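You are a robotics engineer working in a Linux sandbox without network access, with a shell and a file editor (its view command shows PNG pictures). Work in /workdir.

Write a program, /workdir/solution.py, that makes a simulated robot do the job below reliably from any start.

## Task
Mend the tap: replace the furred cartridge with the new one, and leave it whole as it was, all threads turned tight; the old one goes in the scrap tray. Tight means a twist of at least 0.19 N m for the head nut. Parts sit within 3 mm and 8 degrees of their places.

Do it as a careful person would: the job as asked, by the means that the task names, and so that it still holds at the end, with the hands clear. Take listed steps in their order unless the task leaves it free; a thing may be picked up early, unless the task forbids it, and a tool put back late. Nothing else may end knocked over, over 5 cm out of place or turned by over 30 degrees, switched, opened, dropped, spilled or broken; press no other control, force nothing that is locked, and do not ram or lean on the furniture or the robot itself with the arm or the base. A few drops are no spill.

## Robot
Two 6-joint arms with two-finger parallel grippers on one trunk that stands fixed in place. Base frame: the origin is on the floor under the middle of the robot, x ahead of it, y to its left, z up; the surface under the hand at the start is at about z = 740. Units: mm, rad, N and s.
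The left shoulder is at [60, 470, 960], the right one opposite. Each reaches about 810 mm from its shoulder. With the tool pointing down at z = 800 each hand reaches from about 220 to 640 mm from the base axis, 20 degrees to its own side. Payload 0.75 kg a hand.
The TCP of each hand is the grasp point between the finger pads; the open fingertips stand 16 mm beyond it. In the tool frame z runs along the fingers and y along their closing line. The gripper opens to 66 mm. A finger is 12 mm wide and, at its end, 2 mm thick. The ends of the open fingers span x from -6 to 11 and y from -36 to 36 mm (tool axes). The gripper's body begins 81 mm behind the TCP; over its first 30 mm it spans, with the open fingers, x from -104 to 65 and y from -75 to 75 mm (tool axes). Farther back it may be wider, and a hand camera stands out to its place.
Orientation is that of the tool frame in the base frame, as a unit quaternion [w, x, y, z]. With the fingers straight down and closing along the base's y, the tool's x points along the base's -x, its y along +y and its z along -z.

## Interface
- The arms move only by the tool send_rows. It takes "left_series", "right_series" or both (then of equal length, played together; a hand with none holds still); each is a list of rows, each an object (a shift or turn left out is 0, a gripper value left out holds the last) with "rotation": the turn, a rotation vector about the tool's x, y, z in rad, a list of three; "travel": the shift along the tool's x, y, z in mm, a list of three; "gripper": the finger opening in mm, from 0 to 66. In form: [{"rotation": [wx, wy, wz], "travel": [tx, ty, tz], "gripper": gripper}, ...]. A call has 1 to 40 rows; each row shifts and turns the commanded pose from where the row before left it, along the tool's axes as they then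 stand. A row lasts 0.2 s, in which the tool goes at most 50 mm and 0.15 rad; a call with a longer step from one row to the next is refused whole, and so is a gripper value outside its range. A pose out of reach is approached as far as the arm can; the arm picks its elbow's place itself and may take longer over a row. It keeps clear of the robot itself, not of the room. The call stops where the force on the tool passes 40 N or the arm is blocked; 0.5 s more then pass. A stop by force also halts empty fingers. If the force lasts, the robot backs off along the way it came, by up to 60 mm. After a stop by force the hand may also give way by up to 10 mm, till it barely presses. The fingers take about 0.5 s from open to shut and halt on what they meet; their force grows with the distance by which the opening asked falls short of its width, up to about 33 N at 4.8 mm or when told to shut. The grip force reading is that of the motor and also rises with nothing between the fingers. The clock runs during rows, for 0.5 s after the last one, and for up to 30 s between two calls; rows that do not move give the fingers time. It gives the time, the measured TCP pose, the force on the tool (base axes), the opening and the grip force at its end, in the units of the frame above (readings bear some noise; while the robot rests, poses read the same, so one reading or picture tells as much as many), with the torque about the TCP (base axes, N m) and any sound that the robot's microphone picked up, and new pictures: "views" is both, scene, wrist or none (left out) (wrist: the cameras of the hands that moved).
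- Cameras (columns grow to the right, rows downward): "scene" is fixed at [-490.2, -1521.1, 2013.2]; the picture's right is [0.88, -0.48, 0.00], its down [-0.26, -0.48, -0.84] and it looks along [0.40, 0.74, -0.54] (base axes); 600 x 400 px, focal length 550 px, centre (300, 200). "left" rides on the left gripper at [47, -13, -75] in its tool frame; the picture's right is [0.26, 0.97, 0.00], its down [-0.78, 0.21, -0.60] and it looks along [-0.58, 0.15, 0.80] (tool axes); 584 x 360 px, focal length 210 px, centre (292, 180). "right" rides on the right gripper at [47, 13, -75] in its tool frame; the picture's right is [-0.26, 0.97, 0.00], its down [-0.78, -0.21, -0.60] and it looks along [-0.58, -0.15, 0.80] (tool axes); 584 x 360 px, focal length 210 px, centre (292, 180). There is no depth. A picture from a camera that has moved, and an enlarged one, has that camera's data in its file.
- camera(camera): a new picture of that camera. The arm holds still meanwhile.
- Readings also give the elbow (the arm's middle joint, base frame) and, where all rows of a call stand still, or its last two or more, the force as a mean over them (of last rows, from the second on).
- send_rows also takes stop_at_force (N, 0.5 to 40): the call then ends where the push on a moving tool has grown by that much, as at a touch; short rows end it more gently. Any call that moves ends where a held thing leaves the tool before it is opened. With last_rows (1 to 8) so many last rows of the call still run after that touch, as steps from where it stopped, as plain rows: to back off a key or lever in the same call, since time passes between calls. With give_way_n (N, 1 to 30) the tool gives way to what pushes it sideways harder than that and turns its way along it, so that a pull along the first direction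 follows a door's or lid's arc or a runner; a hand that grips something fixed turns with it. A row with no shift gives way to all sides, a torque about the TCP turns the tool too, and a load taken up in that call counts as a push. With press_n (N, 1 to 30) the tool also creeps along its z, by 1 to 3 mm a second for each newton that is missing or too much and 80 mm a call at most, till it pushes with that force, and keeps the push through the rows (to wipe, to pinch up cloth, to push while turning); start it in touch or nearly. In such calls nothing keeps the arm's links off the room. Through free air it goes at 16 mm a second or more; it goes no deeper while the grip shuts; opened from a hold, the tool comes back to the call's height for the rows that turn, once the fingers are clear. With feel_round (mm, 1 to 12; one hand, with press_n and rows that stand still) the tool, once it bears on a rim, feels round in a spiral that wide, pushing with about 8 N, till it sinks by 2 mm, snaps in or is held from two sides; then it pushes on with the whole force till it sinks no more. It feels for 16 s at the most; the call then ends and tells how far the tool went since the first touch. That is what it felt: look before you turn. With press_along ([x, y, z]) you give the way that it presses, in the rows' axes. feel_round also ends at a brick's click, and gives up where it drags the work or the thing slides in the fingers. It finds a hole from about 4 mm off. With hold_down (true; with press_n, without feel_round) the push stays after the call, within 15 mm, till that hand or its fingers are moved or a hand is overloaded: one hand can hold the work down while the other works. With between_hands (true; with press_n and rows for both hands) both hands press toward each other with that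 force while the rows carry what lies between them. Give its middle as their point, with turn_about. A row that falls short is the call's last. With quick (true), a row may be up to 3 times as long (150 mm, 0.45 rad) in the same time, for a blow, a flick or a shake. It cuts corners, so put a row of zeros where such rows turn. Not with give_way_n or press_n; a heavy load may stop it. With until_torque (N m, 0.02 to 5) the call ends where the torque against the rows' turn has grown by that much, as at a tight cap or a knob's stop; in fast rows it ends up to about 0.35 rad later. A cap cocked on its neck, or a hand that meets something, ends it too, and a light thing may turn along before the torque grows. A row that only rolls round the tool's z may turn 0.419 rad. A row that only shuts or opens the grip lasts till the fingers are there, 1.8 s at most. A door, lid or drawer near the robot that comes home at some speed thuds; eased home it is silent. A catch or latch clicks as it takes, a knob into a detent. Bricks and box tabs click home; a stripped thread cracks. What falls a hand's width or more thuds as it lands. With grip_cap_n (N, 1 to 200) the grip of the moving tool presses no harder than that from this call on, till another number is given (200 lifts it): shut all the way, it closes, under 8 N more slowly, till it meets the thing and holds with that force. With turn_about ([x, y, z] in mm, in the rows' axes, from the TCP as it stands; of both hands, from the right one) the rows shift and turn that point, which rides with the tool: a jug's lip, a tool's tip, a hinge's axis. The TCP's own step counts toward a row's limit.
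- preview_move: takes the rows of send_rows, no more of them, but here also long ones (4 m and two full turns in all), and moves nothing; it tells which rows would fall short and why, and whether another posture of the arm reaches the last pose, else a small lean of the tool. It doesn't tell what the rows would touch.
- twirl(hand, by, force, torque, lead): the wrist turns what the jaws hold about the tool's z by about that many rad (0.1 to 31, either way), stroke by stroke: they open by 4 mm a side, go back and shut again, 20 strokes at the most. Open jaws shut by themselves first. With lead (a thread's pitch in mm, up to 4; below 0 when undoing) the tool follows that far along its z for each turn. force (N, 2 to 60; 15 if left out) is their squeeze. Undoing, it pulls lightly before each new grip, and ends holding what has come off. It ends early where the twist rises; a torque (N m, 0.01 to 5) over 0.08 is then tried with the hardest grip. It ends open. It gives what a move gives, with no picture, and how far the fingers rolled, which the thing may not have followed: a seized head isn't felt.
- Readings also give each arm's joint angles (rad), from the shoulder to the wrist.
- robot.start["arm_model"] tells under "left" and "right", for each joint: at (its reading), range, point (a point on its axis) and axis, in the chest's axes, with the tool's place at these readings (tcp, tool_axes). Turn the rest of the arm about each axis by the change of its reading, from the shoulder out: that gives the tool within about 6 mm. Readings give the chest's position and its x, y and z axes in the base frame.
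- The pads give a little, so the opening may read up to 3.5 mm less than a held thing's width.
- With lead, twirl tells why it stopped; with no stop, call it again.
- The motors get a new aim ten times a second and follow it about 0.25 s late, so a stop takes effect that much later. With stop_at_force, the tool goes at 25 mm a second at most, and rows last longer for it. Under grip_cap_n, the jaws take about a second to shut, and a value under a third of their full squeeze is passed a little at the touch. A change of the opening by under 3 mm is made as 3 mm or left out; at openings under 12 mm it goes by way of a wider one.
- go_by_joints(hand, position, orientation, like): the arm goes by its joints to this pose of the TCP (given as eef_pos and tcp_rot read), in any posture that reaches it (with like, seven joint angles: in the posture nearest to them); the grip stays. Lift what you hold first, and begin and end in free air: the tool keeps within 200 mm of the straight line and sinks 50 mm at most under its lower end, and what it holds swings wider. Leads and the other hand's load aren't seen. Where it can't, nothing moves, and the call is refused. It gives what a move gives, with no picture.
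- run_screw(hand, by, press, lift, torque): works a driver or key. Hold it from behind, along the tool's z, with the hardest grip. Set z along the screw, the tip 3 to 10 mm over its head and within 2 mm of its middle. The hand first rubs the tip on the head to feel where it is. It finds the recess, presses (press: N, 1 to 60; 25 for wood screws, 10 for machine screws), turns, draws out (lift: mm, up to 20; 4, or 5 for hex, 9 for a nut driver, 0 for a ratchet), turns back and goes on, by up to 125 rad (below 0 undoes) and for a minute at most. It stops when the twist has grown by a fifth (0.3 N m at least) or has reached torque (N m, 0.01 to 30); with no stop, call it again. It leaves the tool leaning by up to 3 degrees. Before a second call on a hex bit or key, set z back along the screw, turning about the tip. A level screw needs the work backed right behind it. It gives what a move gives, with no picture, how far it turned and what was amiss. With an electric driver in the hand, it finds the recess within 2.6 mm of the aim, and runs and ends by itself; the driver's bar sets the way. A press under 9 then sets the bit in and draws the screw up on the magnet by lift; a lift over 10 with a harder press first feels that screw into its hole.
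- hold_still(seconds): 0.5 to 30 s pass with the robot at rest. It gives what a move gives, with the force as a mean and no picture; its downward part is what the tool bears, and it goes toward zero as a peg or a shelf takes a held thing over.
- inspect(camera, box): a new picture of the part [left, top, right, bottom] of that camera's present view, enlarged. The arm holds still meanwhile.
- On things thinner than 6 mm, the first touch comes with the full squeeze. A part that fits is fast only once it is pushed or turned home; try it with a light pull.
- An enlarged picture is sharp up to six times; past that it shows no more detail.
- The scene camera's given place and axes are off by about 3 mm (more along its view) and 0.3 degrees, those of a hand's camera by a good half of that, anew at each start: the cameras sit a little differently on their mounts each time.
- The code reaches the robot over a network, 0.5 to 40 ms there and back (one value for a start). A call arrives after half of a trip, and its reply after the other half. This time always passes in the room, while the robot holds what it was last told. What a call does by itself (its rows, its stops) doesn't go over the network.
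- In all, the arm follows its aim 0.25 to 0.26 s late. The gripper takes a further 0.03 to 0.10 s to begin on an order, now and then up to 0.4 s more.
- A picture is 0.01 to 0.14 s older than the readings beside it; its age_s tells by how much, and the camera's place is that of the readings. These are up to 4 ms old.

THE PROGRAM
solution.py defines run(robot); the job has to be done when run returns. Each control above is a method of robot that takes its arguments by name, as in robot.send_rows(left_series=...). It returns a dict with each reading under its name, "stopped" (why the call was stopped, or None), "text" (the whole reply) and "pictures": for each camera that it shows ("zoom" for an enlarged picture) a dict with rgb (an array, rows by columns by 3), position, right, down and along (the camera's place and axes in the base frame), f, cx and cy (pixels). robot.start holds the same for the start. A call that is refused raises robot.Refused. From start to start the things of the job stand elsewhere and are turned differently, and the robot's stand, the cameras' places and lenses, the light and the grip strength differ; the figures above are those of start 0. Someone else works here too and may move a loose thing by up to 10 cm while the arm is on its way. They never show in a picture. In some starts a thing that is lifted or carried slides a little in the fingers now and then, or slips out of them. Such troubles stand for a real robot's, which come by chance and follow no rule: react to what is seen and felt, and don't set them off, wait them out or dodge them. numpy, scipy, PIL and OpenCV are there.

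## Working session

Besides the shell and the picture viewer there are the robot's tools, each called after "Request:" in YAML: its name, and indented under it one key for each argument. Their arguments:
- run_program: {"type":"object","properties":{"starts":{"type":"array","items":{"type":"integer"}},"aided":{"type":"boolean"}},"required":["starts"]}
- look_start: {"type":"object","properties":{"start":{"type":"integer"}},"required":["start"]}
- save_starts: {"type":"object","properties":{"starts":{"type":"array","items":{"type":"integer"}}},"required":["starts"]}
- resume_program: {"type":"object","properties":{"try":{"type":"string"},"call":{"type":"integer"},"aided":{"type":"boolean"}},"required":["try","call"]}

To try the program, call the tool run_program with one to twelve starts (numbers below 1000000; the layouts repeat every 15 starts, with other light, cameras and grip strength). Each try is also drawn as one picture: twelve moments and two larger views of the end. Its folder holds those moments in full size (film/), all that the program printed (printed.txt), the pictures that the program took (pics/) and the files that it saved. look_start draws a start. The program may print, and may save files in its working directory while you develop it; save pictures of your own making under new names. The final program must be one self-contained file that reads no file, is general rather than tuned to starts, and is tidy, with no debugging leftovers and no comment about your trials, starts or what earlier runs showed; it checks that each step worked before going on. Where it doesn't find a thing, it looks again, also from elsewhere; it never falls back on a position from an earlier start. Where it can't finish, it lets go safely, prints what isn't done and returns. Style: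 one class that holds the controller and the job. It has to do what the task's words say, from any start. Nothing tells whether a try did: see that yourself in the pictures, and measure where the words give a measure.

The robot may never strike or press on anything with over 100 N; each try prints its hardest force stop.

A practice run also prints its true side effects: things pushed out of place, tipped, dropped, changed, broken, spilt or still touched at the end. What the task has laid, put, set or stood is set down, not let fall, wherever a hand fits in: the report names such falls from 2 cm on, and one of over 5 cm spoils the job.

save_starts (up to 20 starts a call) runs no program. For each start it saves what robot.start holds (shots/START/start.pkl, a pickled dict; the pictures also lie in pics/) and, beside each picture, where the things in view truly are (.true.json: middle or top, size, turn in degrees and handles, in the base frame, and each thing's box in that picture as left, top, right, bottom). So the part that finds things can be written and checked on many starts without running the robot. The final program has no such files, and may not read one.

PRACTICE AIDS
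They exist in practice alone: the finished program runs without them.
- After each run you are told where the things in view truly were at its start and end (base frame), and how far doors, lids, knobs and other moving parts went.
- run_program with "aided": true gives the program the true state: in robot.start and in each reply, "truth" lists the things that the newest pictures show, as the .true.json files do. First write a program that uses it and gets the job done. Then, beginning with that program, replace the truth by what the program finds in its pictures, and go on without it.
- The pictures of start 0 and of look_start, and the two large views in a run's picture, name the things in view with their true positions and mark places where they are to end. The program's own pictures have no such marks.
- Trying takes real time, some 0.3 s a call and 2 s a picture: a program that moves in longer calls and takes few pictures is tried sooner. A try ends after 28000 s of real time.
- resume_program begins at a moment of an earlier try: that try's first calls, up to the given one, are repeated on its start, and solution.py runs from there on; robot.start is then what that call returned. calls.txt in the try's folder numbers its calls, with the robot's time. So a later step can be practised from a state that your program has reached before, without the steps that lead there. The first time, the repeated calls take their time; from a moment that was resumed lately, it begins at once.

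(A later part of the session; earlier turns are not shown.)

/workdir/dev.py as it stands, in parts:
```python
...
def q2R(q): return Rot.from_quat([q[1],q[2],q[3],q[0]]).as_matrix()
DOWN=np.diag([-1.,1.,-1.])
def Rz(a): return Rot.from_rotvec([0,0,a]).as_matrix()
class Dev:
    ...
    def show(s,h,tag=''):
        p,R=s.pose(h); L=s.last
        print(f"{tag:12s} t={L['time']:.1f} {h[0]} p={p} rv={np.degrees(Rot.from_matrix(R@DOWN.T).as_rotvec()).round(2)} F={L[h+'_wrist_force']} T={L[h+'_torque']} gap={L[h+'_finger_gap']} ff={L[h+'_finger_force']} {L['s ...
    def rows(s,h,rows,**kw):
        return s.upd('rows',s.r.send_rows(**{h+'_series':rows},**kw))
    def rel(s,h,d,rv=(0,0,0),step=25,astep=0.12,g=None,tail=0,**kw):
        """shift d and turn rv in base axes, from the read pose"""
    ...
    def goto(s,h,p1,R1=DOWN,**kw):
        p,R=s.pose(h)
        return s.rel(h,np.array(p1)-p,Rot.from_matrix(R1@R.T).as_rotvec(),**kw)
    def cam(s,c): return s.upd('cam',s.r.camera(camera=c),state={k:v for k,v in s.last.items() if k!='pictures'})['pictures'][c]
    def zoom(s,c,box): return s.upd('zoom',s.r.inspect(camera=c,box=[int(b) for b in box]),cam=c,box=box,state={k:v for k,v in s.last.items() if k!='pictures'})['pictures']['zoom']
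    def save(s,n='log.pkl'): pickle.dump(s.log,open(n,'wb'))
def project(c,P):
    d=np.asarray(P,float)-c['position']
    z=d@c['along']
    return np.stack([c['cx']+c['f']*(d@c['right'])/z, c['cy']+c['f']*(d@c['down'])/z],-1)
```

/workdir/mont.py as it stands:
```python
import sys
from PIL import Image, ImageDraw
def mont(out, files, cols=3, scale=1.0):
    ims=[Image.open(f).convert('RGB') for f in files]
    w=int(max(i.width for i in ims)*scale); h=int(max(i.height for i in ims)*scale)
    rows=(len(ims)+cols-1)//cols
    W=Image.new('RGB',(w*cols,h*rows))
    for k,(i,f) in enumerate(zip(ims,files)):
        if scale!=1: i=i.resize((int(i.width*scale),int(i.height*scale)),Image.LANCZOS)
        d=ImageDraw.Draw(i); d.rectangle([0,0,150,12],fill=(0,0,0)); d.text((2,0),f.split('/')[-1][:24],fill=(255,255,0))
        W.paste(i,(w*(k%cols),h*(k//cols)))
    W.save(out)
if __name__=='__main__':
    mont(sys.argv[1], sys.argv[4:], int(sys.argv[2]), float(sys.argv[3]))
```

View /tmp/a.png

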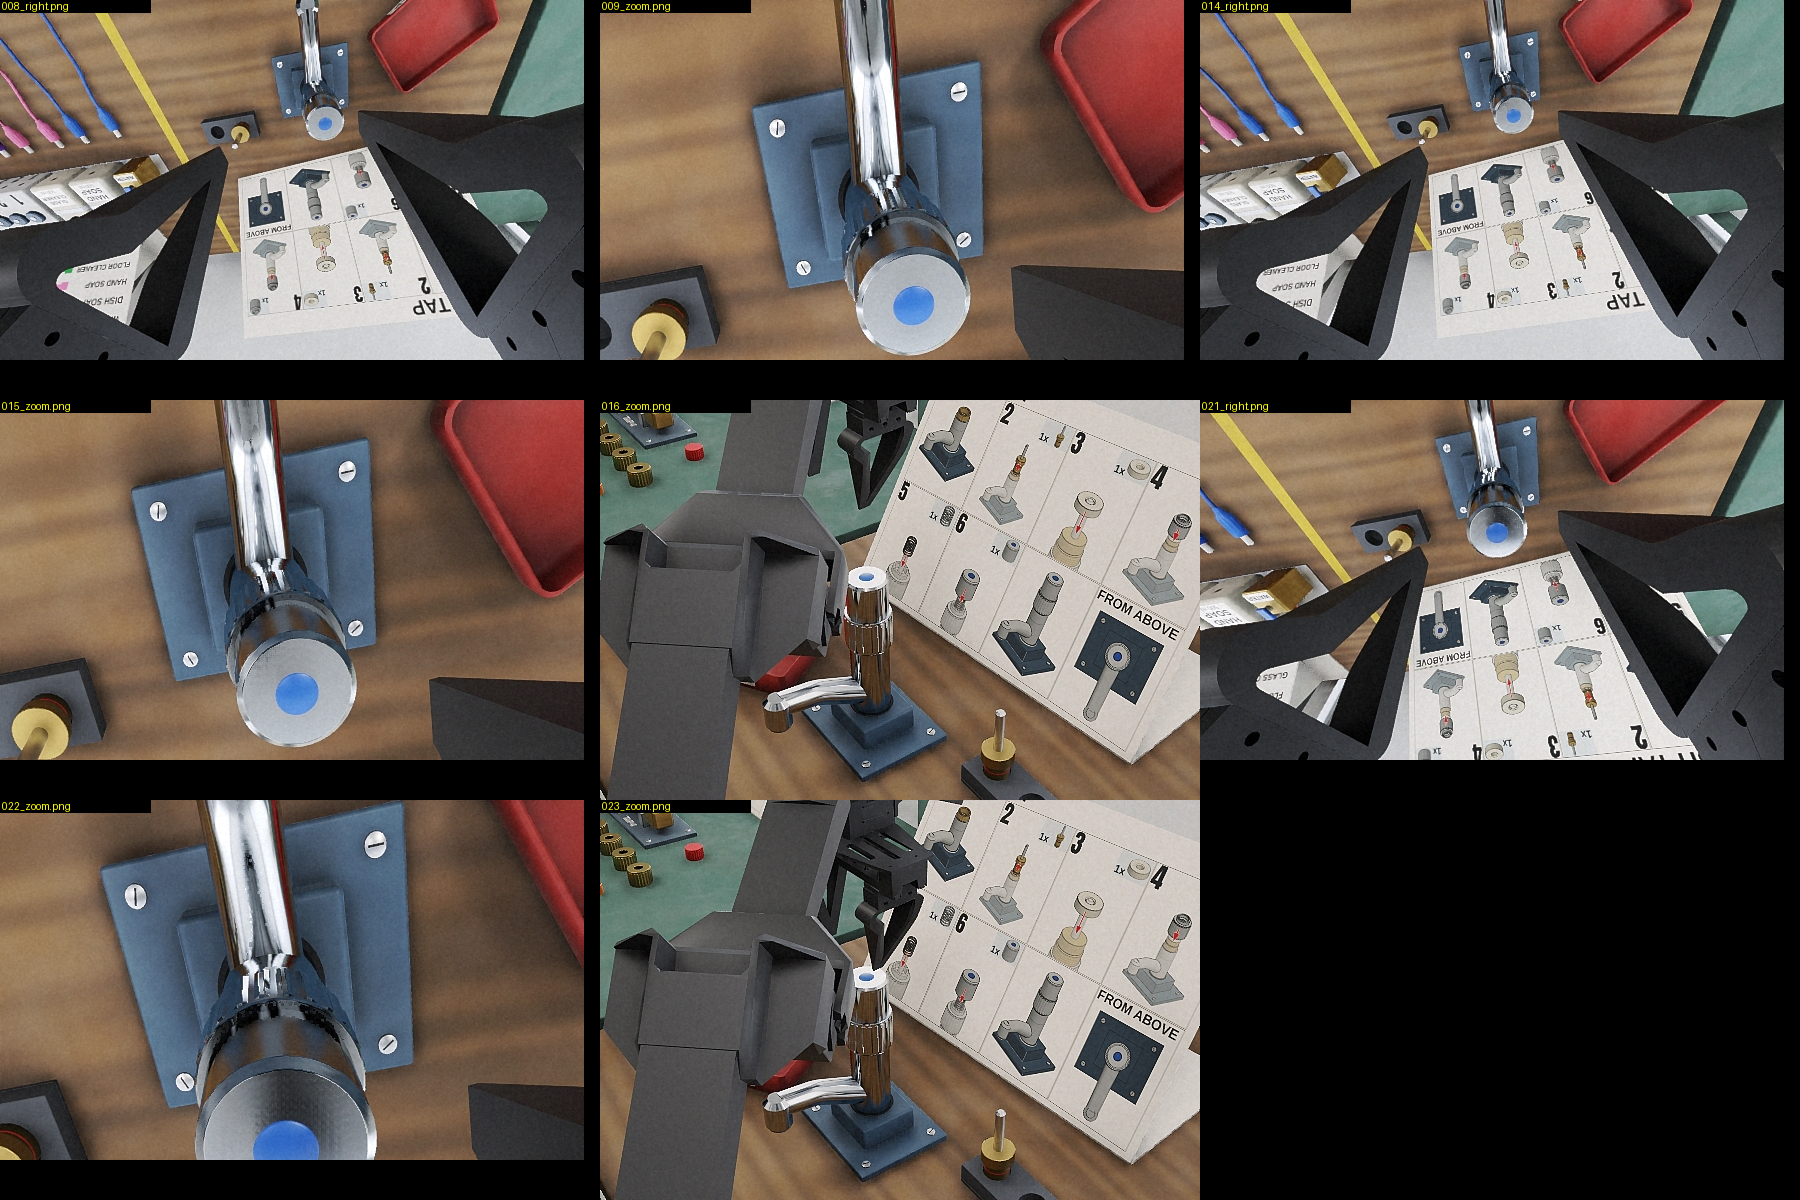

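```bash
cd /workdir; cat > solution.py <<'E'
import sys,os; sys.path.insert(0,'/workdir')
from dev import *
def run(robot):
    d=Dev(robot); h='right'
    d.rel('left',[-40,150,0]); d.show('left')
    tap=np.array([396,-90,0.])
    def look():
        c=d.cam(h)
        u=project(c,tap+[0,0,790])
        d.zoom(h,[max(0,u[0]-110),max(0,u[1]-68),min(584,u[0]+110),u[1]+68])
    for off,rz,lean in (([0,0,1020],0,0),([-40,-30,1000],0.85,0),([0,0,970],0.85,0.2),([-30,-70,980],1.5,0.2),([0,0,960],0,0)):
        R=Rz(rz)@Rot.from_rotvec([0,-lean,0]).as_matrix()@DOWN
        d.goto(h,tap+off,R); d.show(h,'go')
        d.rows(h,[{},{}]); d.show(h,'zero')
        look()
    for k in range(8):
        d.rel(h,[1,0,0]); d.show(h,'+x')
    look()
    for k in range(10):
        d.rel(h,[-1,0,0]); d.show(h,'-x')
    look()
    for k in range(8):
        d.rel(h,[0,1,0]); d.show(h,'+y')
    look()
    for k in range(8):
        d.rel(h,[0,-1,0]); d.show(h,'-y')
    look()
    for k in range(8):
        d.rel(h,[0,0,2]); d.show(h,'+z')
    look()
    for k in range(10):
        d.rel(h,[0,0,-2]); d.show(h,'-z')
    look()
    d.rows(h,[{'gripper':30},{},{}]); d.show(h,'g30'); d.cam(h)
    d.zoom(h,[200,90,384,210])
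    d.rows(h,[{'gripper':0},{},{}]); d.show(h,'g0'); d.cam(h)
    d.zoom(h,[230,100,354,180])
    d.save()
E
```

```text
(no output)
```

Request:
run_program:
  starts: [0]

```text
start 0: the program ran to its end; ended at 58 s after 91 calls; force stops 0; side effects: none; picture: runs/004_start0/film.png
truly, at the start (base frame, mm): new cartridge middle [446.0, -225.0, 789.0], turned -90.0 degrees; head nut middle [396.0, -90.0, 871.0], turned -90.0 degrees; push cap middle [396.0, -90.0, 904.0], turned -90.0 degrees; scrap top [393.0, 121.0, 744.0], turned -94.0 degrees; scrap tray middle [393.0, 121.0, 755.0], turned -94.0 degrees; leaflet middle [591.0, -19.0, 873.0], turned -88.0 degrees
truly, at the end (base frame, mm): new cartridge middle [446.0, -225.0, 789.0], turned -90.0 degrees; head nut middle [396.0, -90.0, 871.0], turned -90.0 degrees; push cap middle [396.0, -90.0, 904.0], turned -90.0 degrees; scrap top [393.0, 121.0, 744.0], turned -94.0 degrees; leaflet middle [591.0, -19.0, 873.0], turned -88.0 degrees; scrap tray middle [393.0, 121.0, 755.0], turned -94.0 degrees; blue connector middle [398.0, -474.0, 748.0], turned -90.0 degrees
] F=[7.6, 9.6, -0.1] T=[0.07, -0.04, -0.07] gap=65.9 ff=0.1 None
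+z           t=43.5 r p=[393.4 -91.  959.4] rv=[-0.69  0.69  0.  ] F=[1.5, 1.3, -3.2] T=[0.07, -0.09, -0.06] gap=65.9 ff=0.0 None
+z           t=44.2 r p=[392.7 -92.  960.1] rv=[-0.92  0.8   0.  ] F=[2.1, 2.8, -2.8] T=[0.04, -0.05, -0.1] gap=65.9 ff=0.1 None
+z           t=44.9 r p=[392.6 -92.4 961.9] rv=[-0.92  0.8   0.  ] F=[-0.5, 1.2, -3.0] T=[0.09, -0.05, -0.06] gap=65.9 ff=0.1 None
+z           t=45.6 r p=[392.5 -92.3 963.4] rv=[-0.92  0.92  0.  ] F=[0.6, -0.7, -4.0] T=[0.1, -0.09, -0.06] gap=65.9 ff=0.0 None
+z           t=46.4 r p=[392.6 -92.5 965.6] rv=[-1.03  0.92  0.  ] F=[-0.4, 0.0, -5.2] T=[0.05, -0.06, -0.06] gap=65.9 ff=0.1 None
+z           t=47.1 r p=[392.4 -92.6 966.7] rv=[-1.03  0.92  0.  ] F=[0.2, 1.3, -4.0] T=[0.08, -0.12, -0.12] gap=65.9 ff=0.1 None
+z           t=47.8 r p=[392.5 -92.6 969.4] rv=[-1.03  0.92  0.  ] F=[0.4, 0.5, -4.4] T=[0.07, -0.1, -0.06] gap=65.9 ff=0.1 None
-z           t=48.6 r p=[393.  -92.2 969.8] rv=[-0.8  0.8  0. ] F=[2.6, 4.4, -2.1] T=[-0.11, 0.08, -0.06] gap=65.9 ff=0.0 None
-z           t=49.3 r p=[393.6 -91.5 970.1] rv=[-0.57  0.57  0.  ] F=[3.0, 4.3, -1.0] T=[-0.09, 0.05, -0.07] gap=65.9 ff=0.1 None
-z           t=50.0 r p=[394.6 -90.5 970.1] rv=[-0.34  0.34  0.  ] F=[5.0, 5.9, 0.9] T=[-0.08, 0.03, -0.08] gap=65.9 ff=0.0 None
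-z           t=50.8 r p=[395.  -89.8 969.3] rv=[-0.11  0.23  0.  ] F=[6.9, 8.8, 2.4] T=[-0.1, 0.02, -0.06] gap=65.9 ff=0.0 None
-z           t=51.5 r p=[394.8 -90.1 966.8] rv=[-0.23  0.23  0.  ] F=[7.2, 9.1, 1.9] T=[-0.07, 0.04, -0.07] gap=65.9 ff=0.0 None
-z           t=52.2 r p=[394.7 -90.6 964.1] rv=[-0.23  0.34  0.  ] F=[7.5, 9.7, 0.9] T=[-0.07, 0.03, -0.08] gap=65.9 ff=0.0 None
-z           t=53.0 r p=[394.9 -90.3 963.1] rv=[-0.11  0.23  0.  ] F=[7.0, 8.3, 1.9] T=[-0.11, 0.08, -0.04] gap=65.9 ff=0.1 None
-z           t=53.7 r p=[395.1 -90.  962.6] rv=[0.   0.11 0.  ] F=[7.4, 7.4, 2.2] T=[-0.11, 0.06, -0.01] gap=65.9 ff=0.1 None
-z           t=54.4 r p=[395.5 -89.7 962. ] rv=[0.11 0.   0.  ] F=[5.6, 7.6, 2.3] T=[-0.09, 0.04, -0.06] gap=65.9 ff=0.1 None
-z           t=55.2 r p=[395.2 -90.  959.8] rv=[0. 0. 0.] F=[3.5, 4.5, 2.3] T=[-0.08, 0.02, -0.05] gap=65.9 ff=0.1 None
g30          t=56.5 r p=[395.3 -89.9 959.7] rv=[0.11 0.   0.  ] F=[3.6, 5.1, 1.2] T=[-0.04, 0.11, -0.05] gap=30.0 ff=0.1 None
g0           t=57.9 r p=[395.4 -89.9 959.6] rv=[0.11 0.   0.  ] F=[4.9, 5.4, 2.0] T=[-0.06, 0.15, -0.04] gap=0.0 ff=25.1 None
```

```bash
cd /workdir; cat runs/004_start0/printed.txt | cut -c1-110 | head -48; python3 mont.py /tmp/a.png 3 1 $(ls runs/004_start0/pics/*.png | sed -n '4,13p;26,29p')
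```

```text
             t=2.0 l p=[ 300.2  244.6 1039.5] rv=[ 0.8   0.8  -0.34] F=[4.2, -5.7, 1.8] T=[0.07, -0.04, 0.08] 
go           t=4.2 r p=[ 391.1  -88.8 1021.7] rv=[-0.23  0.57  0.23] F=[-8.5, -9.5, -4.2] T=[0.11, -0.03, 0.0]
zero         t=5.1 r p=[ 391.6  -88.5 1022.2] rv=[-0.23  0.46  0.11] F=[-9.2, -10.3, -4.4] T=[0.13, -0.01, 0.0
go           t=7.3 r p=[ 363.9 -120.7  990.3] rv=[-0.24  0.59 47.8 ] F=[8.1, 8.5, 1.7] T=[-0.12, 0.07, -0.03] 
zero         t=8.2 r p=[ 363.6 -121.   990.2] rv=[-0.12  0.35 47.9 ] F=[8.7, 9.1, 1.2] T=[-0.09, 0.06, -0.09] 
go           t=9.2 r p=[391.6 -88.6 980.8] rv=[  5.33 -11.61  49.17] F=[1.5, 1.3, 2.1] T=[-0.01, 0.02, -0.06] 
zero         t=10.1 r p=[391.9 -88.2 980.3] rv=[  5.45 -11.85  49.16] F=[1.1, 1.6, 2.3] T=[-0.08, 0.11, -0.02]
go           t=11.9 r p=[ 366.4 -158.   971.8] rv=[ 8.33 -8.33 85.58] F=[7.0, 7.3, 0.3] T=[0.01, -0.08, -0.08]
zero         t=12.8 r p=[ 366.  -158.4  971.9] rv=[ 8.33 -8.33 85.74] F=[6.1, 7.0, 0.1] T=[0.08, -0.07, -0.05]
go           t=16.0 r p=[398.2 -95.6 965.7] rv=[ 0.23 -0.11  0.11] F=[-7.1, -10.2, -2.3] T=[0.02, -0.06, 0.07]
zero         t=17.0 r p=[398.3 -95.4 965.8] rv=[ 0.23 -0.23  0.  ] F=[-7.5, -9.4, -2.6] T=[0.03, -0.07, 0.11] 
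+x           t=17.7 r p=[398.9 -94.9 966.2] rv=[ 0.23 -0.11  0.  ] F=[-7.2, -9.7, -2.5] T=[0.05, -0.15, 0.07] 
+x           t=18.5 r p=[398.9 -94.9 966.5] rv=[ 0.23 -0.11  0.  ] F=[-8.0, -9.7, -2.6] T=[-0.01, -0.11, 0.04]
+x           t=19.2 r p=[398.9 -94.8 966.5] rv=[ 0.23 -0.11  0.  ] F=[-8.6, -9.1, -3.1] T=[0.05, -0.09, 0.06] 
+x           t=19.9 r p=[399.7 -93.9 966.7] rv=[ 0.11 -0.11  0.  ] F=[-8.9, -9.7, -2.5] T=[0.05, -0.11, -0.02]
+x           t=20.6 r p=[399.9 -93.6 966.8] rv=[ 0.11 -0.11  0.  ] F=[-8.7, -9.2, -3.0] T=[0.07, -0.08, -0.01]
+x           t=21.4 r p=[401.1 -92.4 967.8] rv=[ 0.23 -0.11  0.  ] F=[-8.8, -8.9, -3.2] T=[0.04, -0.08, -0.06]
+x           t=22.1 r p=[401.3 -92.3 967.9] rv=[ 0.23 -0.11  0.  ] F=[-7.2, -6.7, -1.6] T=[-0.04, 0.01, -0.04]
+x           t=22.8 r p=[401.8 -91.5 967.2] rv=[ 0.23 -0.11  0.  ] F=[-9.7, -9.5, -2.3] T=[0.05, -0.09, -0.09]
-x           t=23.6 r p=[401.9 -91.4 967.2] rv=[ 0.23 -0.11  0.  ] F=[-3.3, -2.5, -0.2] T=[-0.07, -0.04, -0.07
-x           t=24.4 r p=[402.  -91.4 967.2] rv=[ 0.23 -0.11  0.  ] F=[-2.3, -1.4, 0.4] T=[-0.09, 0.02, -0.07] 
-x           t=25.1 r p=[402.2 -91.2 967. ] rv=[ 0.23 -0.23  0.  ] F=[4.1, 4.9, 2.4] T=[-0.13, 0.05, -0.03] ga
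-x           t=25.8 r p=[402.2 -91.2 966.7] rv=[ 0.34 -0.23  0.  ] F=[2.8, 4.1, 2.2] T=[-0.08, 0.05, -0.02] ga
-x           t=26.5 r p=[401.7 -91.9 964.7] rv=[0.11 0.   0.  ] F=[5.1, 6.3, 3.9] T=[-0.11, 0.06, 0.02] gap=65
-x           t=27.3 r p=[401.5 -92.2 963.9] rv=[0. 0. 0.] F=[5.9, 7.1, 2.8] T=[-0.09, 0.03, 0.05] gap=65.9 ff=
-x           t=28.0 r p=[400.5 -93.2 960.9] rv=[-0.23  0.34  0.  ] F=[8.7, 9.6, 1.9] T=[-0.11, 0.07, 0.1] gap=
-x           t=28.7 r p=[400.4 -93.3 960.9] rv=[-0.34  0.34  0.  ] F=[6.9, 7.7, 1.0] T=[-0.13, 0.05, 0.12] gap
-x           t=29.4 r p=[398.9 -93.4 958.7] rv=[-0.46  0.34  0.  ] F=[10.2, 10.5, 1.0] T=[-0.1, 0.02, 0.08] ga
-x           t=30.2 r p=[397.3 -93.3 958.5] rv=[-0.46  0.34  0.  ] F=[8.7, 9.4, 1.3] T=[-0.13, 0.07, 0.13] gap
+y           t=31.0 r p=[397.2 -93.3 958.5] rv=[-0.46  0.34  0.  ] F=[3.2, 1.1, -1.9] T=[0.01, -0.04, 0.08] ga
+y           t=31.7 r p=[396.8 -92.9 958.7] rv=[-0.46  0.34  0.  ] F=[4.3, 3.3, -0.1] T=[0.03, -0.04, 0.1] gap
+y           t=32.4 r p=[395.8 -92.7 958.9] rv=[-0.57  0.46  0.  ] F=[-2.3, -2.2, -3.5] T=[0.07, -0.07, 0.11] 
+y           t=33.1 r p=[396.4 -91.7 962.1] rv=[-0.23  0.34  0.  ] F=[-4.6, -5.8, -3.1] T=[0.09, -0.08, 0.12] 
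+y           t=33.9 r p=[396.4 -91.5 962.3] rv=[-0.23  0.34  0.  ] F=[-4.8, -5.7, -2.8] T=[-0.01, -0.04, 0.08]
+y           t=34.6 r p=[395.7 -89.6 964.1] rv=[-0.11  0.11  0.  ] F=[-6.7, -8.3, -4.0] T=[0.04, -0.11, 0.08] 
+y           t=35.3 r p=[396.1 -89.  965.1] rv=[0. 0. 0.] F=[-6.6, -8.1, -2.5] T=[0.07, -0.1, 0.09] gap=65.9 f
+y           t=36.0 r p=[395.9 -87.2 966.4] rv=[ 0.23 -0.11  0.  ] F=[-8.0, -10.5, -2.7] T=[0.04, -0.09, 0.08]
-y           t=36.8 r p=[395.8 -87.1 966.5] rv=[ 0.23 -0.11  0.  ] F=[-7.2, -9.7, -2.7] T=[0.06, -0.09, 0.09] 
-y           t=37.6 r p=[395.8 -87.1 966.5] rv=[ 0.23 -0.11  0.  ] F=[-3.1, -3.5, -0.5] T=[-0.04, -0.02, 0.02]
-y           t=38.3 r p=[396.  -86.9 966.5] rv=[ 0.23 -0.23  0.  ] F=[1.5, 2.0, 2.3] T=[-0.09, 0.05, 0.01] gap
-y           t=39.0 r p=[395.5 -87.2 964.4] rv=[0.11 0.   0.  ] F=[6.0, 5.6, 2.5] T=[-0.07, 0.08, -0.01] gap=6
-y           t=39.8 r p=[395.1 -87.9 962.6] rv=[0.   0.11 0.  ] F=[7.6, 7.9, 2.2] T=[-0.1, 0.1, -0.05] gap=65.
-y           t=40.5 r p=[394.6 -88.6 961.5] rv=[-0.23  0.23  0.  ] F=[7.0, 8.3, 2.4] T=[-0.08, 0.07, -0.07] ga
-y           t=41.2 r p=[394.2 -89.1 960.2] rv=[-0.34  0.34  0.  ] F=[7.0, 9.8, 1.5] T=[-0.07, 0.04, -0.1] gap
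-y           t=41.9 r p=[394.2 -89.5 959.8] rv=[-0.34  0.34  0.  ] F=[7.5, 10.6, 1.6] T=[-0.08, 0.04, -0.12] g
+z           t=42.7 r p=[394.3 -90.  959.3] rv=[-0.46  0.46  0.  ] F=[7.6, 9.6, -0.1] T=[0.07, -0.04, -0.07] g
+z           t=43.5 r p=[393.4 -91.  959.4] rv=[-0.69  0.69  0.  ] F=[1.5, 1.3, -3.2] T=[0.07, -0.09, -0.06] g
+z           t=44.2 r p=[392.7 -92.  960.1] rv=[-0.92  0.8   0.  ] F=[2.1, 2.8, -2.8] T=[0.04, -0.05, -0.1] ga
```

View /tmp/a.png

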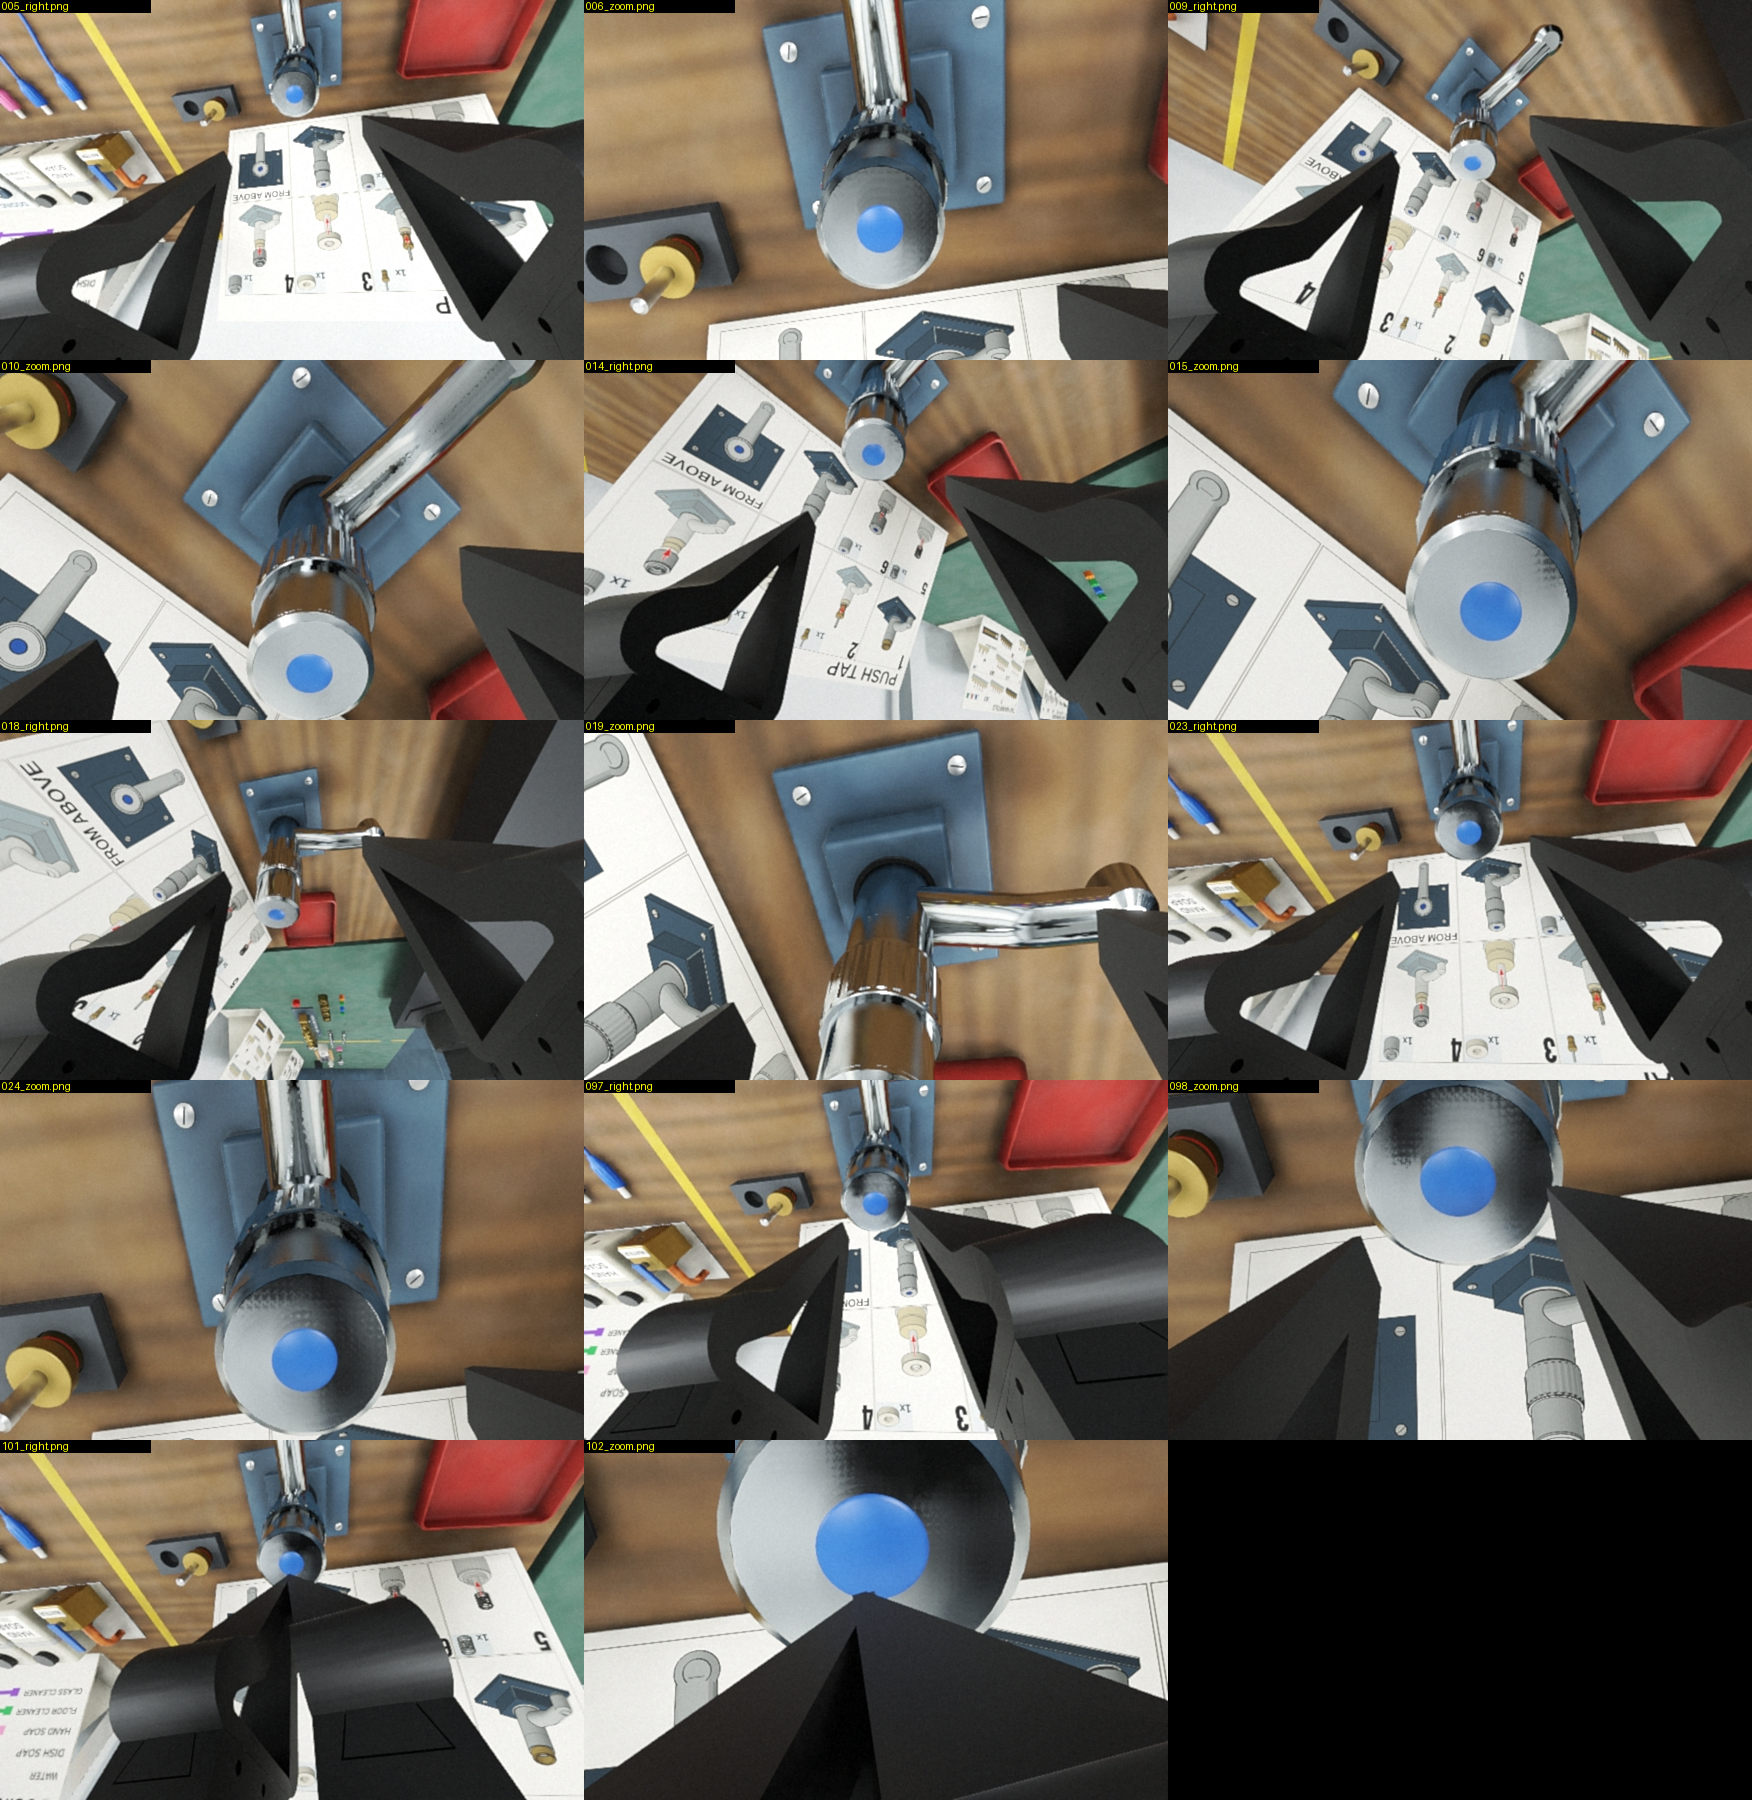

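```bash
cd /workdir; cat > kin.py <<'E'
import numpy as np
from scipy.spatial.transform import Rotation as Rot
IDX=[0,1,3,4,5,6]
def rotm(v):
    a=np.linalg.norm(v)
    if a<1e-12: return np.eye(3)
    k=v/a; K=np.array([[0,-k[2],k[1]],[k[2],0,-k[0]],[-k[1],k[0],0]])
    return np.eye(3)+np.sin(a)*K+(1-np.cos(a))*K@K
def logm(R): return Rot.from_matrix(R).as_rotvec()
class Kin:
    def __init__(s,start,h):
        m=start['arm_model'][h]; C=np.array(start['chest axes']).T; c=np.array(start['chest position'])
        C=np.eye(3); c=np.round(c/5)*5
        s.at=np.array(m['at'])[IDX]; s.pt=np.array(m['point'])[IDX]@C.T+c
        s.ax=np.array(m['axis'])[IDX]@C.T; s.ax/=np.linalg.norm(s.ax,axis=1)[:,None]
        s.tcp=C@np.array(m['tcp'])+c
        u,_,vt=np.linalg.svd(C@np.array(m['tool_axes']).T); s.R=u@vt
        s.range=np.array(m['range'])[IDX]
    def fk(s,q,jac=False):
        R=np.eye(3); t=np.zeros(3); ax=[];pt=[]
        for i in range(6):
            ax.append(R@s.ax[i]); pt.append(R@s.pt[i]+t)
            Q=rotm(s.ax[i]*(q[i]-s.at[i]))
            t=t+R@(s.pt[i]-Q@s.pt[i]); R=R@Q
        p=R@s.tcp+t; Rt=R@s.R
        if not jac: return p,Rt
        ax=np.array(ax);pt=np.array(pt)
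        return p,Rt,np.vstack([np.cross(ax,p-pt).T,ax.T])
    def ik(s,p,R,q):
        q=np.array(q,float); W=np.diag([1,1,1,200,200,200.])
        for it in range(60):
            p0,R0,J=s.fk(q,True)
            e=W@np.r_[p-p0,logm(R@R0.T)]; J=W@J
            dq=np.linalg.solve(J.T@J+np.eye(6)*1.0,J.T@e)
            m=np.abs(dq).max()
            q=q+dq*min(1,0.3/max(m,1e-12))
            if m<1e-7: break
        return q
E
cat > an1.py <<'E'
import pickle,numpy as np
from kin import *
from dev import *
np.set_printoptions(precision=1,suppress=True,linewidth=200)
st=pickle.load(open('shots/0/start.pkl','rb')); log=pickle.load(open('runs/004_start0/log.pkl','rb'))
K=Kin(st,'right')
print(K.fk(K.at), st['right_eef_pos'], q2R(st['right_tcp_rot']))
print(K.fk(np.zeros(6)))
for e in log:
    if e['name']=='rows':
        r=e['r']; q=np.array(r['right_joint angles'])[IDX]
        p,R=K.fk(q)
        q2=K.ik(np.array(r['right_eef_pos']),q2R(r['right_tcp_rot']),q)
        print(r['time'],q*1000,p-r['right_eef_pos'],np.degrees(logm(R@q2R(r['right_tcp_rot']).T)),(q2-q)*1000)
E
python3 an1.py
```

```text
(array([ 287.9, -205.9, 1135.8]), array([[-1., -0., -0.],
       [-0.,  1., -0.],
       [ 0., -0., -1.]])) [287.8, -205.8, 1135.6] [[-1. -0. -0.]
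 [-0.  1. -0.]
 [ 0. -0. -1.]]
(array([ 119.5, -470.1, 1759.8]), array([[ 1., -0., -0.],
       [ 0.,  1.,  0.],
       [ 0., -0.,  1.]]))
2.0 [ 857.   10. 1306.    0. 1847.  853.] [ 0.2 -0.6 -0.1] [-0.1  0.1 -0.1] [ 1.2 -0.4 -0.1  0.6 -2.   0.4]
4.2 [ 853.  559.  885.    5. 1709.  850.] [ 0.3 -0.3 -0.7] [-0.1  0.  -0.1] [ 0.6 -0.7 -1.   0.6  0.5 -0.5]
5.1 [ 853.  559.  881.    5. 1710.  850.] [ 0.1 -0.3  0. ] [0.1 0.  0. ] [ 0.9  1.1 -1.8 -0.9  1.1  1.5]
7.3 [ 855.  379. 1281.    0. 1492.   19.] [ 0.1  0.  -0. ] [ 0.  -0.1  0.1] [-0.2  0.6 -1.   0.7  1.5  0.6]
8.2 [ 855.  375. 1288.    0. 1487.   19.] [-0.1 -0.2 -0.2] [-0.1  0.  -0.1] [-0.2 -0.2 -0.2  0.8 -0.9 -1.2]
9.2 [ 855.  375. 1333.    2. 1216.   -9.] [-0.   0.3  0.5] [ 0.1 -0.1  0.1] [-0.2  1.  -0.1 -0.5  1.3  1. ]
10.1 [ 855.  375. 1335.    2. 1213.   -9.] [-0.2 -0.   0.5] [-0.1  0.1  0.1] [-0.2  0.   1.7 -0.3 -3.   0.9]
11.9 [ 733.  206. 1611.  143. 1197. -810.] [ 0.4 -0.3  0.3] [ 0. -0. -0.] [ 1.   0.5  0.2  0.2 -0.1  0.8]
12.8 [ 733.  204. 1613.  143. 1197. -812.] [ 0.3 -0.3  0.4] [ 0.  -0.1 -0.1] [ 0.8  0.8  0.4  0.5 -0.3 -0.3]
16.0 [ 836.  538. 1107.    0. 1494.  833.] [ 0.1 -0.1 -0.5] [-0.1 -0.   0. ] [-0.4 -1.2  0.2  1.9 -0.3 -0.4]
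17.0 [ 836.  538. 1105.    0. 1496.  834.] [ 0.1 -0.3 -0. ] [-0.1  0.1  0.1] [ 0.3 -1.4  2.3  0.4 -3.4  1.4]
17.7 [ 836.  541. 1098.    0. 1499.  834.] [ 0.1 -0.1  0.2] [-0.1 -0.1  0.1] [-0.5 -0.2  0.9  1.8 -0.9  0.5]
18.5 [ 836.  541. 1096.    0. 1501.  834.] [ 0.1 -0.   0.5] [-0.1 -0.1  0.1] [-0.5 -0.3  2.   1.8 -1.9  0.5]
19.2 [ 836.  541. 1096.    0. 1501.  834.] [ 0.1 -0.1  0.5] [-0.1 -0.1  0.1] [-0.3 -0.   1.5  1.8 -1.7  0.6]
19.9 [ 836.  546. 1087.    0. 1506.  834.] [ 0.  -0.3  0.4] [-0.  -0.   0.1] [ 0.2  1.2 -0.6  0.5 -0.3  1.3]
20.6 [ 836.  548. 1084.    2. 1506.  834.] [-0.   0.2  0.2] [0.1 0.  0.1] [ 0.3  0.7 -0.5 -1.5  1.1  1.4]
21.4 [ 836.  555. 1070.    2. 1515.  834.] [-0.4 -0.1 -0.2] [-0.1  0.1  0.1] [-0.4 -0.7  0.6 -0.2 -2.2  0.6]
22.1 [ 836.  555. 1070.    2. 1515.  834.] [-0.6 -0.2 -0.3] [-0.1  0.1  0.1] [-0.5  0.2 -1.2 -0.2 -1.2  0.4]
22.8 [ 836.  560. 1063.    2. 1515.  834.] [-0.   0.2 -0. ] [-0.   0.   0.1] [-0.2 -0.7  1.1 -0.2 -0.7  0.8]
23.6 [ 836.  560. 1063.    2. 1515.  834.] [-0.1  0.1 -0. ] [-0.   0.   0.1] [-0.2 -0.1  0.1 -0.2 -0.3  0.8]
24.4 [ 836.  560. 1063.    2. 1515.  834.] [-0.2  0.1 -0. ] [-0.   0.   0.1] [-0.4  0.2 -0.4 -0.2 -0.1  0.6]
25.1 [ 836.  560. 1063.    2. 1513.  834.] [-0.2  0.2  0.2] [0.1 0.1 0.1] [ 0.2  0.3  0.1 -1.6  0.   1.2]
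25.8 [ 836.  560. 1065.    2. 1511.  834.] [-0.2  0.2 -0.1] [-0.   0.1  0.1] [-0.4 -0.9  1.1 -0.3 -1.3  0.6]
26.5 [ 836.  560. 1072.    2. 1510.  834.] [-0.6 -0.1 -0.2] [-0.1  0.1  0.1] [-0.7  0.8 -2.  -0.  -0.2  0.3]
27.3 [ 836.  560. 1073.    2. 1508.  834.] [-0.2  0.3  0.3] [0.1 0.  0.1] [-0.2  0.7 -0.3 -1.4  0.6  0.8]
28.0 [ 836.  560. 1084.    2. 1504.  834.] [-0.3  0.1  0. ] [ 0.  -0.1  0.1] [-0.8  1.5 -2.6  0.4  2.1  0.1]
28.7 [ 836.  560. 1084.    2. 1504.  836.] [-0.2  0.2  0. ] [ 0.1 -0.1 -0.1] [-0.2  2.2 -3.7 -0.9  4.  -1.2]
29.4 [ 838.  560. 1093.    2. 1501.  838.] [-0.4 -0.1 -0.5] [ 0.   0.2 -0.1] [ 0.3 -0.4 -0.9 -2.2 -0.6 -0.6]
30.2 [ 840.  555. 1100.    2. 1497.  840.] [-0.1 -0.1  0.2] [ 0.1  0.1 -0.1] [ 0.8  0.5 -0.3 -2.2 -0.2 -0.1]
31.0 [ 841.  555. 1100.    2. 1496.  840.] [-0.2  0.4  0.2] [ 0.1  0.1 -0. ] [-0.   0.3  0.1 -2.2  0.7  0.1]
31.7 [ 841.  555. 1100.    2. 1497.  841.] [ 0.  -0.1 -0. ] [ 0.1  0.1 -0.1] [ 1.1  0.3 -0.6 -2.2  0.4  0.2]
32.4 [ 843.  555. 1100.    2. 1499.  843.] [ 0.   0.1 -0.2] [ 0.1  0.1 -0.1] [ 0.7  0.5 -1.5 -2.   1.9 -0.2]
33.1 [ 845.  555. 1089.    2. 1504.  843.] [-0.4  0.8 -0.1] [ 0.  -0.1  0.1] [-1.8 -0.6  0.6  0.5  1.1 -0.9]
33.9 [ 845.  555. 1089.    2. 1504.  843.] [-0.4  0.6 -0.3] [ 0.  -0.1  0.1] [-1.6 -0.1 -1.   0.5  2.1 -0.6]
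34.6 [ 846.  555. 1082.    2. 1506.  846.] [ 0.7 -0.1 -0. ] [ 0.1 -0.  -0.1] [ 1.6 -0.1 -0.  -1.2  2.   0.6]
35.3 [ 846.  555. 1079.    2. 1508.  846.] [ 0.5 -0.5 -0.2] [ 0.1  0.1 -0.1] [ 1.9  0.3 -1.  -1.3  0.8  0.9]
36.0 [ 850.  557. 1070.    2. 1511.  850.] [0.1 0.1 0.2] [-0.   0.  -0.1] [ 0.1 -0.5  1.7 -0.2 -1.4 -1. ]
36.8 [ 850.  557. 1070.    2. 1511.  850.] [ 0.2 -0.   0.1] [-0.   0.  -0.1] [ 0.3 -0.5  1.3 -0.2 -1.  -0.7]
37.6 [ 850.  557. 1068.    2. 1511.  850.] [0.4 0.3 0.7] [ 0.1 -0.1 -0.1] [ 0.3 -0.5  3.3 -0.2 -1.  -0.7]
38.3 [ 850.  559. 1068.    2. 1511.  850.] [ 0.2  0.1 -0.3] [-0.   0.1 -0.1] [ 0.9 -2.4  3.2 -1.7 -2.3 -0. ]
39.0 [ 850.  559. 1077.    2. 1506.  850.] [ 0.1 -0.3 -0.9] [-0.1  0.1 -0.1] [ 0.6 -0.7 -1.7 -0.   1.  -0.5]
39.8 [ 850.  559. 1082.    2. 1504.  850.] [ 0.  -0.1 -0.6] [-0.1  0.1 -0.1] [ 0.2 -1.2  0.1  0.2 -0.5 -0.9]
40.5 [ 850.  559. 1086.    2. 1503.  850.] [ 0.1  0.  -0.7] [ 0.   0.1 -0.1] [ 0.5 -0.8 -0.8 -1.   1.4 -0.5]
41.2 [ 850.  557. 1091.    2. 1501.  850.] [0.  0.  0.1] [ 0.1 -0.  -0.1] [ 0.3  1.3 -1.6 -0.8  1.9 -0.7]
41.9 [ 850.  557. 1093.    2. 1501.  848.] [-0.3  0.1 -0. ] [0.  0.1 0.1] [-0.2  0.1 -0.4 -0.8 -0.2  0.8]
42.7 [ 848.  557. 1096.    2. 1499.  848.] [ 0.2 -0.3 -0.4] [ 0.1 -0.  -0.1] [ 0.9  1.4 -3.8 -0.6  3.8 -0.1]
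43.5 [ 848.  557. 1096.    2. 1508.  848.] [-0.1 -0.6 -0.5] [-0.1  0.1 -0.1] [ 0.8  0.4 -2.5 -0.3  0.1 -0.2]
44.2 [ 848.  555. 1094.    2. 1513.  848.] [ 0.3 -0.1  0.4] [ 0.1  0.  -0.1] [ 1.   0.7  0.1 -1.4  0.5  0.1]
44.9 [ 848.  553. 1091.    2. 1518.  848.] [0.1 0.1 0.5] [ 0.1  0.  -0.1] [ 0.6  0.6  0.7 -1.4  0.  -0.3]
45.6 [ 848.  553. 1086.    2. 1524.  848.] [ 0.2 -0.1  0.5] [ 0.1 -0.1 -0.1] [ 0.3  1.3 -0.5  0.1  0.8 -0.7]
46.4 [ 848.  553. 1080.    2. 1532.  848.] [-0.1 -0.1  0.1] [ 0.1  0.  -0.1] [ 0.4  1.6 -2.3 -1.2  1.9 -0.5]
47.1 [ 848.  553. 1077.    2. 1536.  848.] [-0.  -0.1 -0.1] [ 0.1  0.  -0.1] [ 0.6  0.5 -1.  -1.2  0.7 -0.3]
47.8 [ 848.  553. 1068.    2. 1545.  848.] [-0.   0.  -0.1] [ 0.1  0.  -0.1] [ 0.5  0.1 -0.5 -1.2  0.5 -0.5]
48.6 [ 848.  552. 1066.    2. 1543.  848.] [0.  0.2 0.6] [ 0.  -0.  -0.1] [-0.2  0.   1.9 -0.1 -1.1 -1.2]
49.3 [ 848.  552. 1066.    2. 1539.  848.] [-0.   0.1  0.3] [-0.   0.  -0.1] [-0.  -0.9  2.5 -0.5 -2.4 -1. ]
50.0 [ 848.  552. 1066.    2. 1531.  848.] [0.  0.3 0.3] [ 0.1 -0.  -0.1] [-0.1  0.3  0.4 -0.8  0.9 -1. ]
50.8 [ 848.  552. 1070.    2. 1524.  848.] [-0.   0.  -0.1] [-0.  -0.  -0.1] [-0.2  0.2 -0.7  0.3  0.8 -1.2]
51.5 [ 848.  552. 1079.    2. 1517.  846.] [-0.2 -0.1 -0.3] [0.  0.1 0.1] [ 0.2  0.5 -1.9 -1.   1.2  1.3]
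52.2 [ 848.  552. 1087.    2. 1510.  846.] [-0.3  0.1 -0. ] [-0.  -0.   0.1] [-0.9  0.5 -0.9  0.5  0.5  0.1]
53.0 [ 848.  552. 1091.    2. 1504.  846.] [-0.3  0.1 -0.2] [-0.   0.   0.1] [-0.7 -0.1 -0.6  0.3 -0.1  0.2]
53.7 [ 848.  552. 1094.    2. 1499.  846.] [-0.3  0.  -0.6] [-0.1  0.1  0.1] [-0.5 -0.8 -0.7  0.2 -0.1  0.4]
54.4 [ 848.  552. 1096.    2. 1494.  846.] [-0.3  0.2 -0.6] [-0.1  0.1  0.1] [-0.7 -0.9 -0.5 -0.   0.   0.3]
55.2 [ 848.  552. 1103.    2. 1489.  846.] [-0.4  0.  -0.5] [-0.   0.1  0.1] [-0.1 -0.7 -0.5 -1.3 -0.7  0.9]
56.5 [ 846.  552. 1103.    2. 1487.  846.] [ 0.5 -0.4 -0.4] [-0.1  0.1 -0.1] [ 1.4 -1.3  0.9 -0.  -1.   0.3]
57.9 [ 846.  552. 1103.    2. 1485.  846.] [ 0.7 -0.1 -0.3] [ 0.  -0.  -0.1] [ 1.2 -1.   0.7 -0.   0.9  0.1]
```

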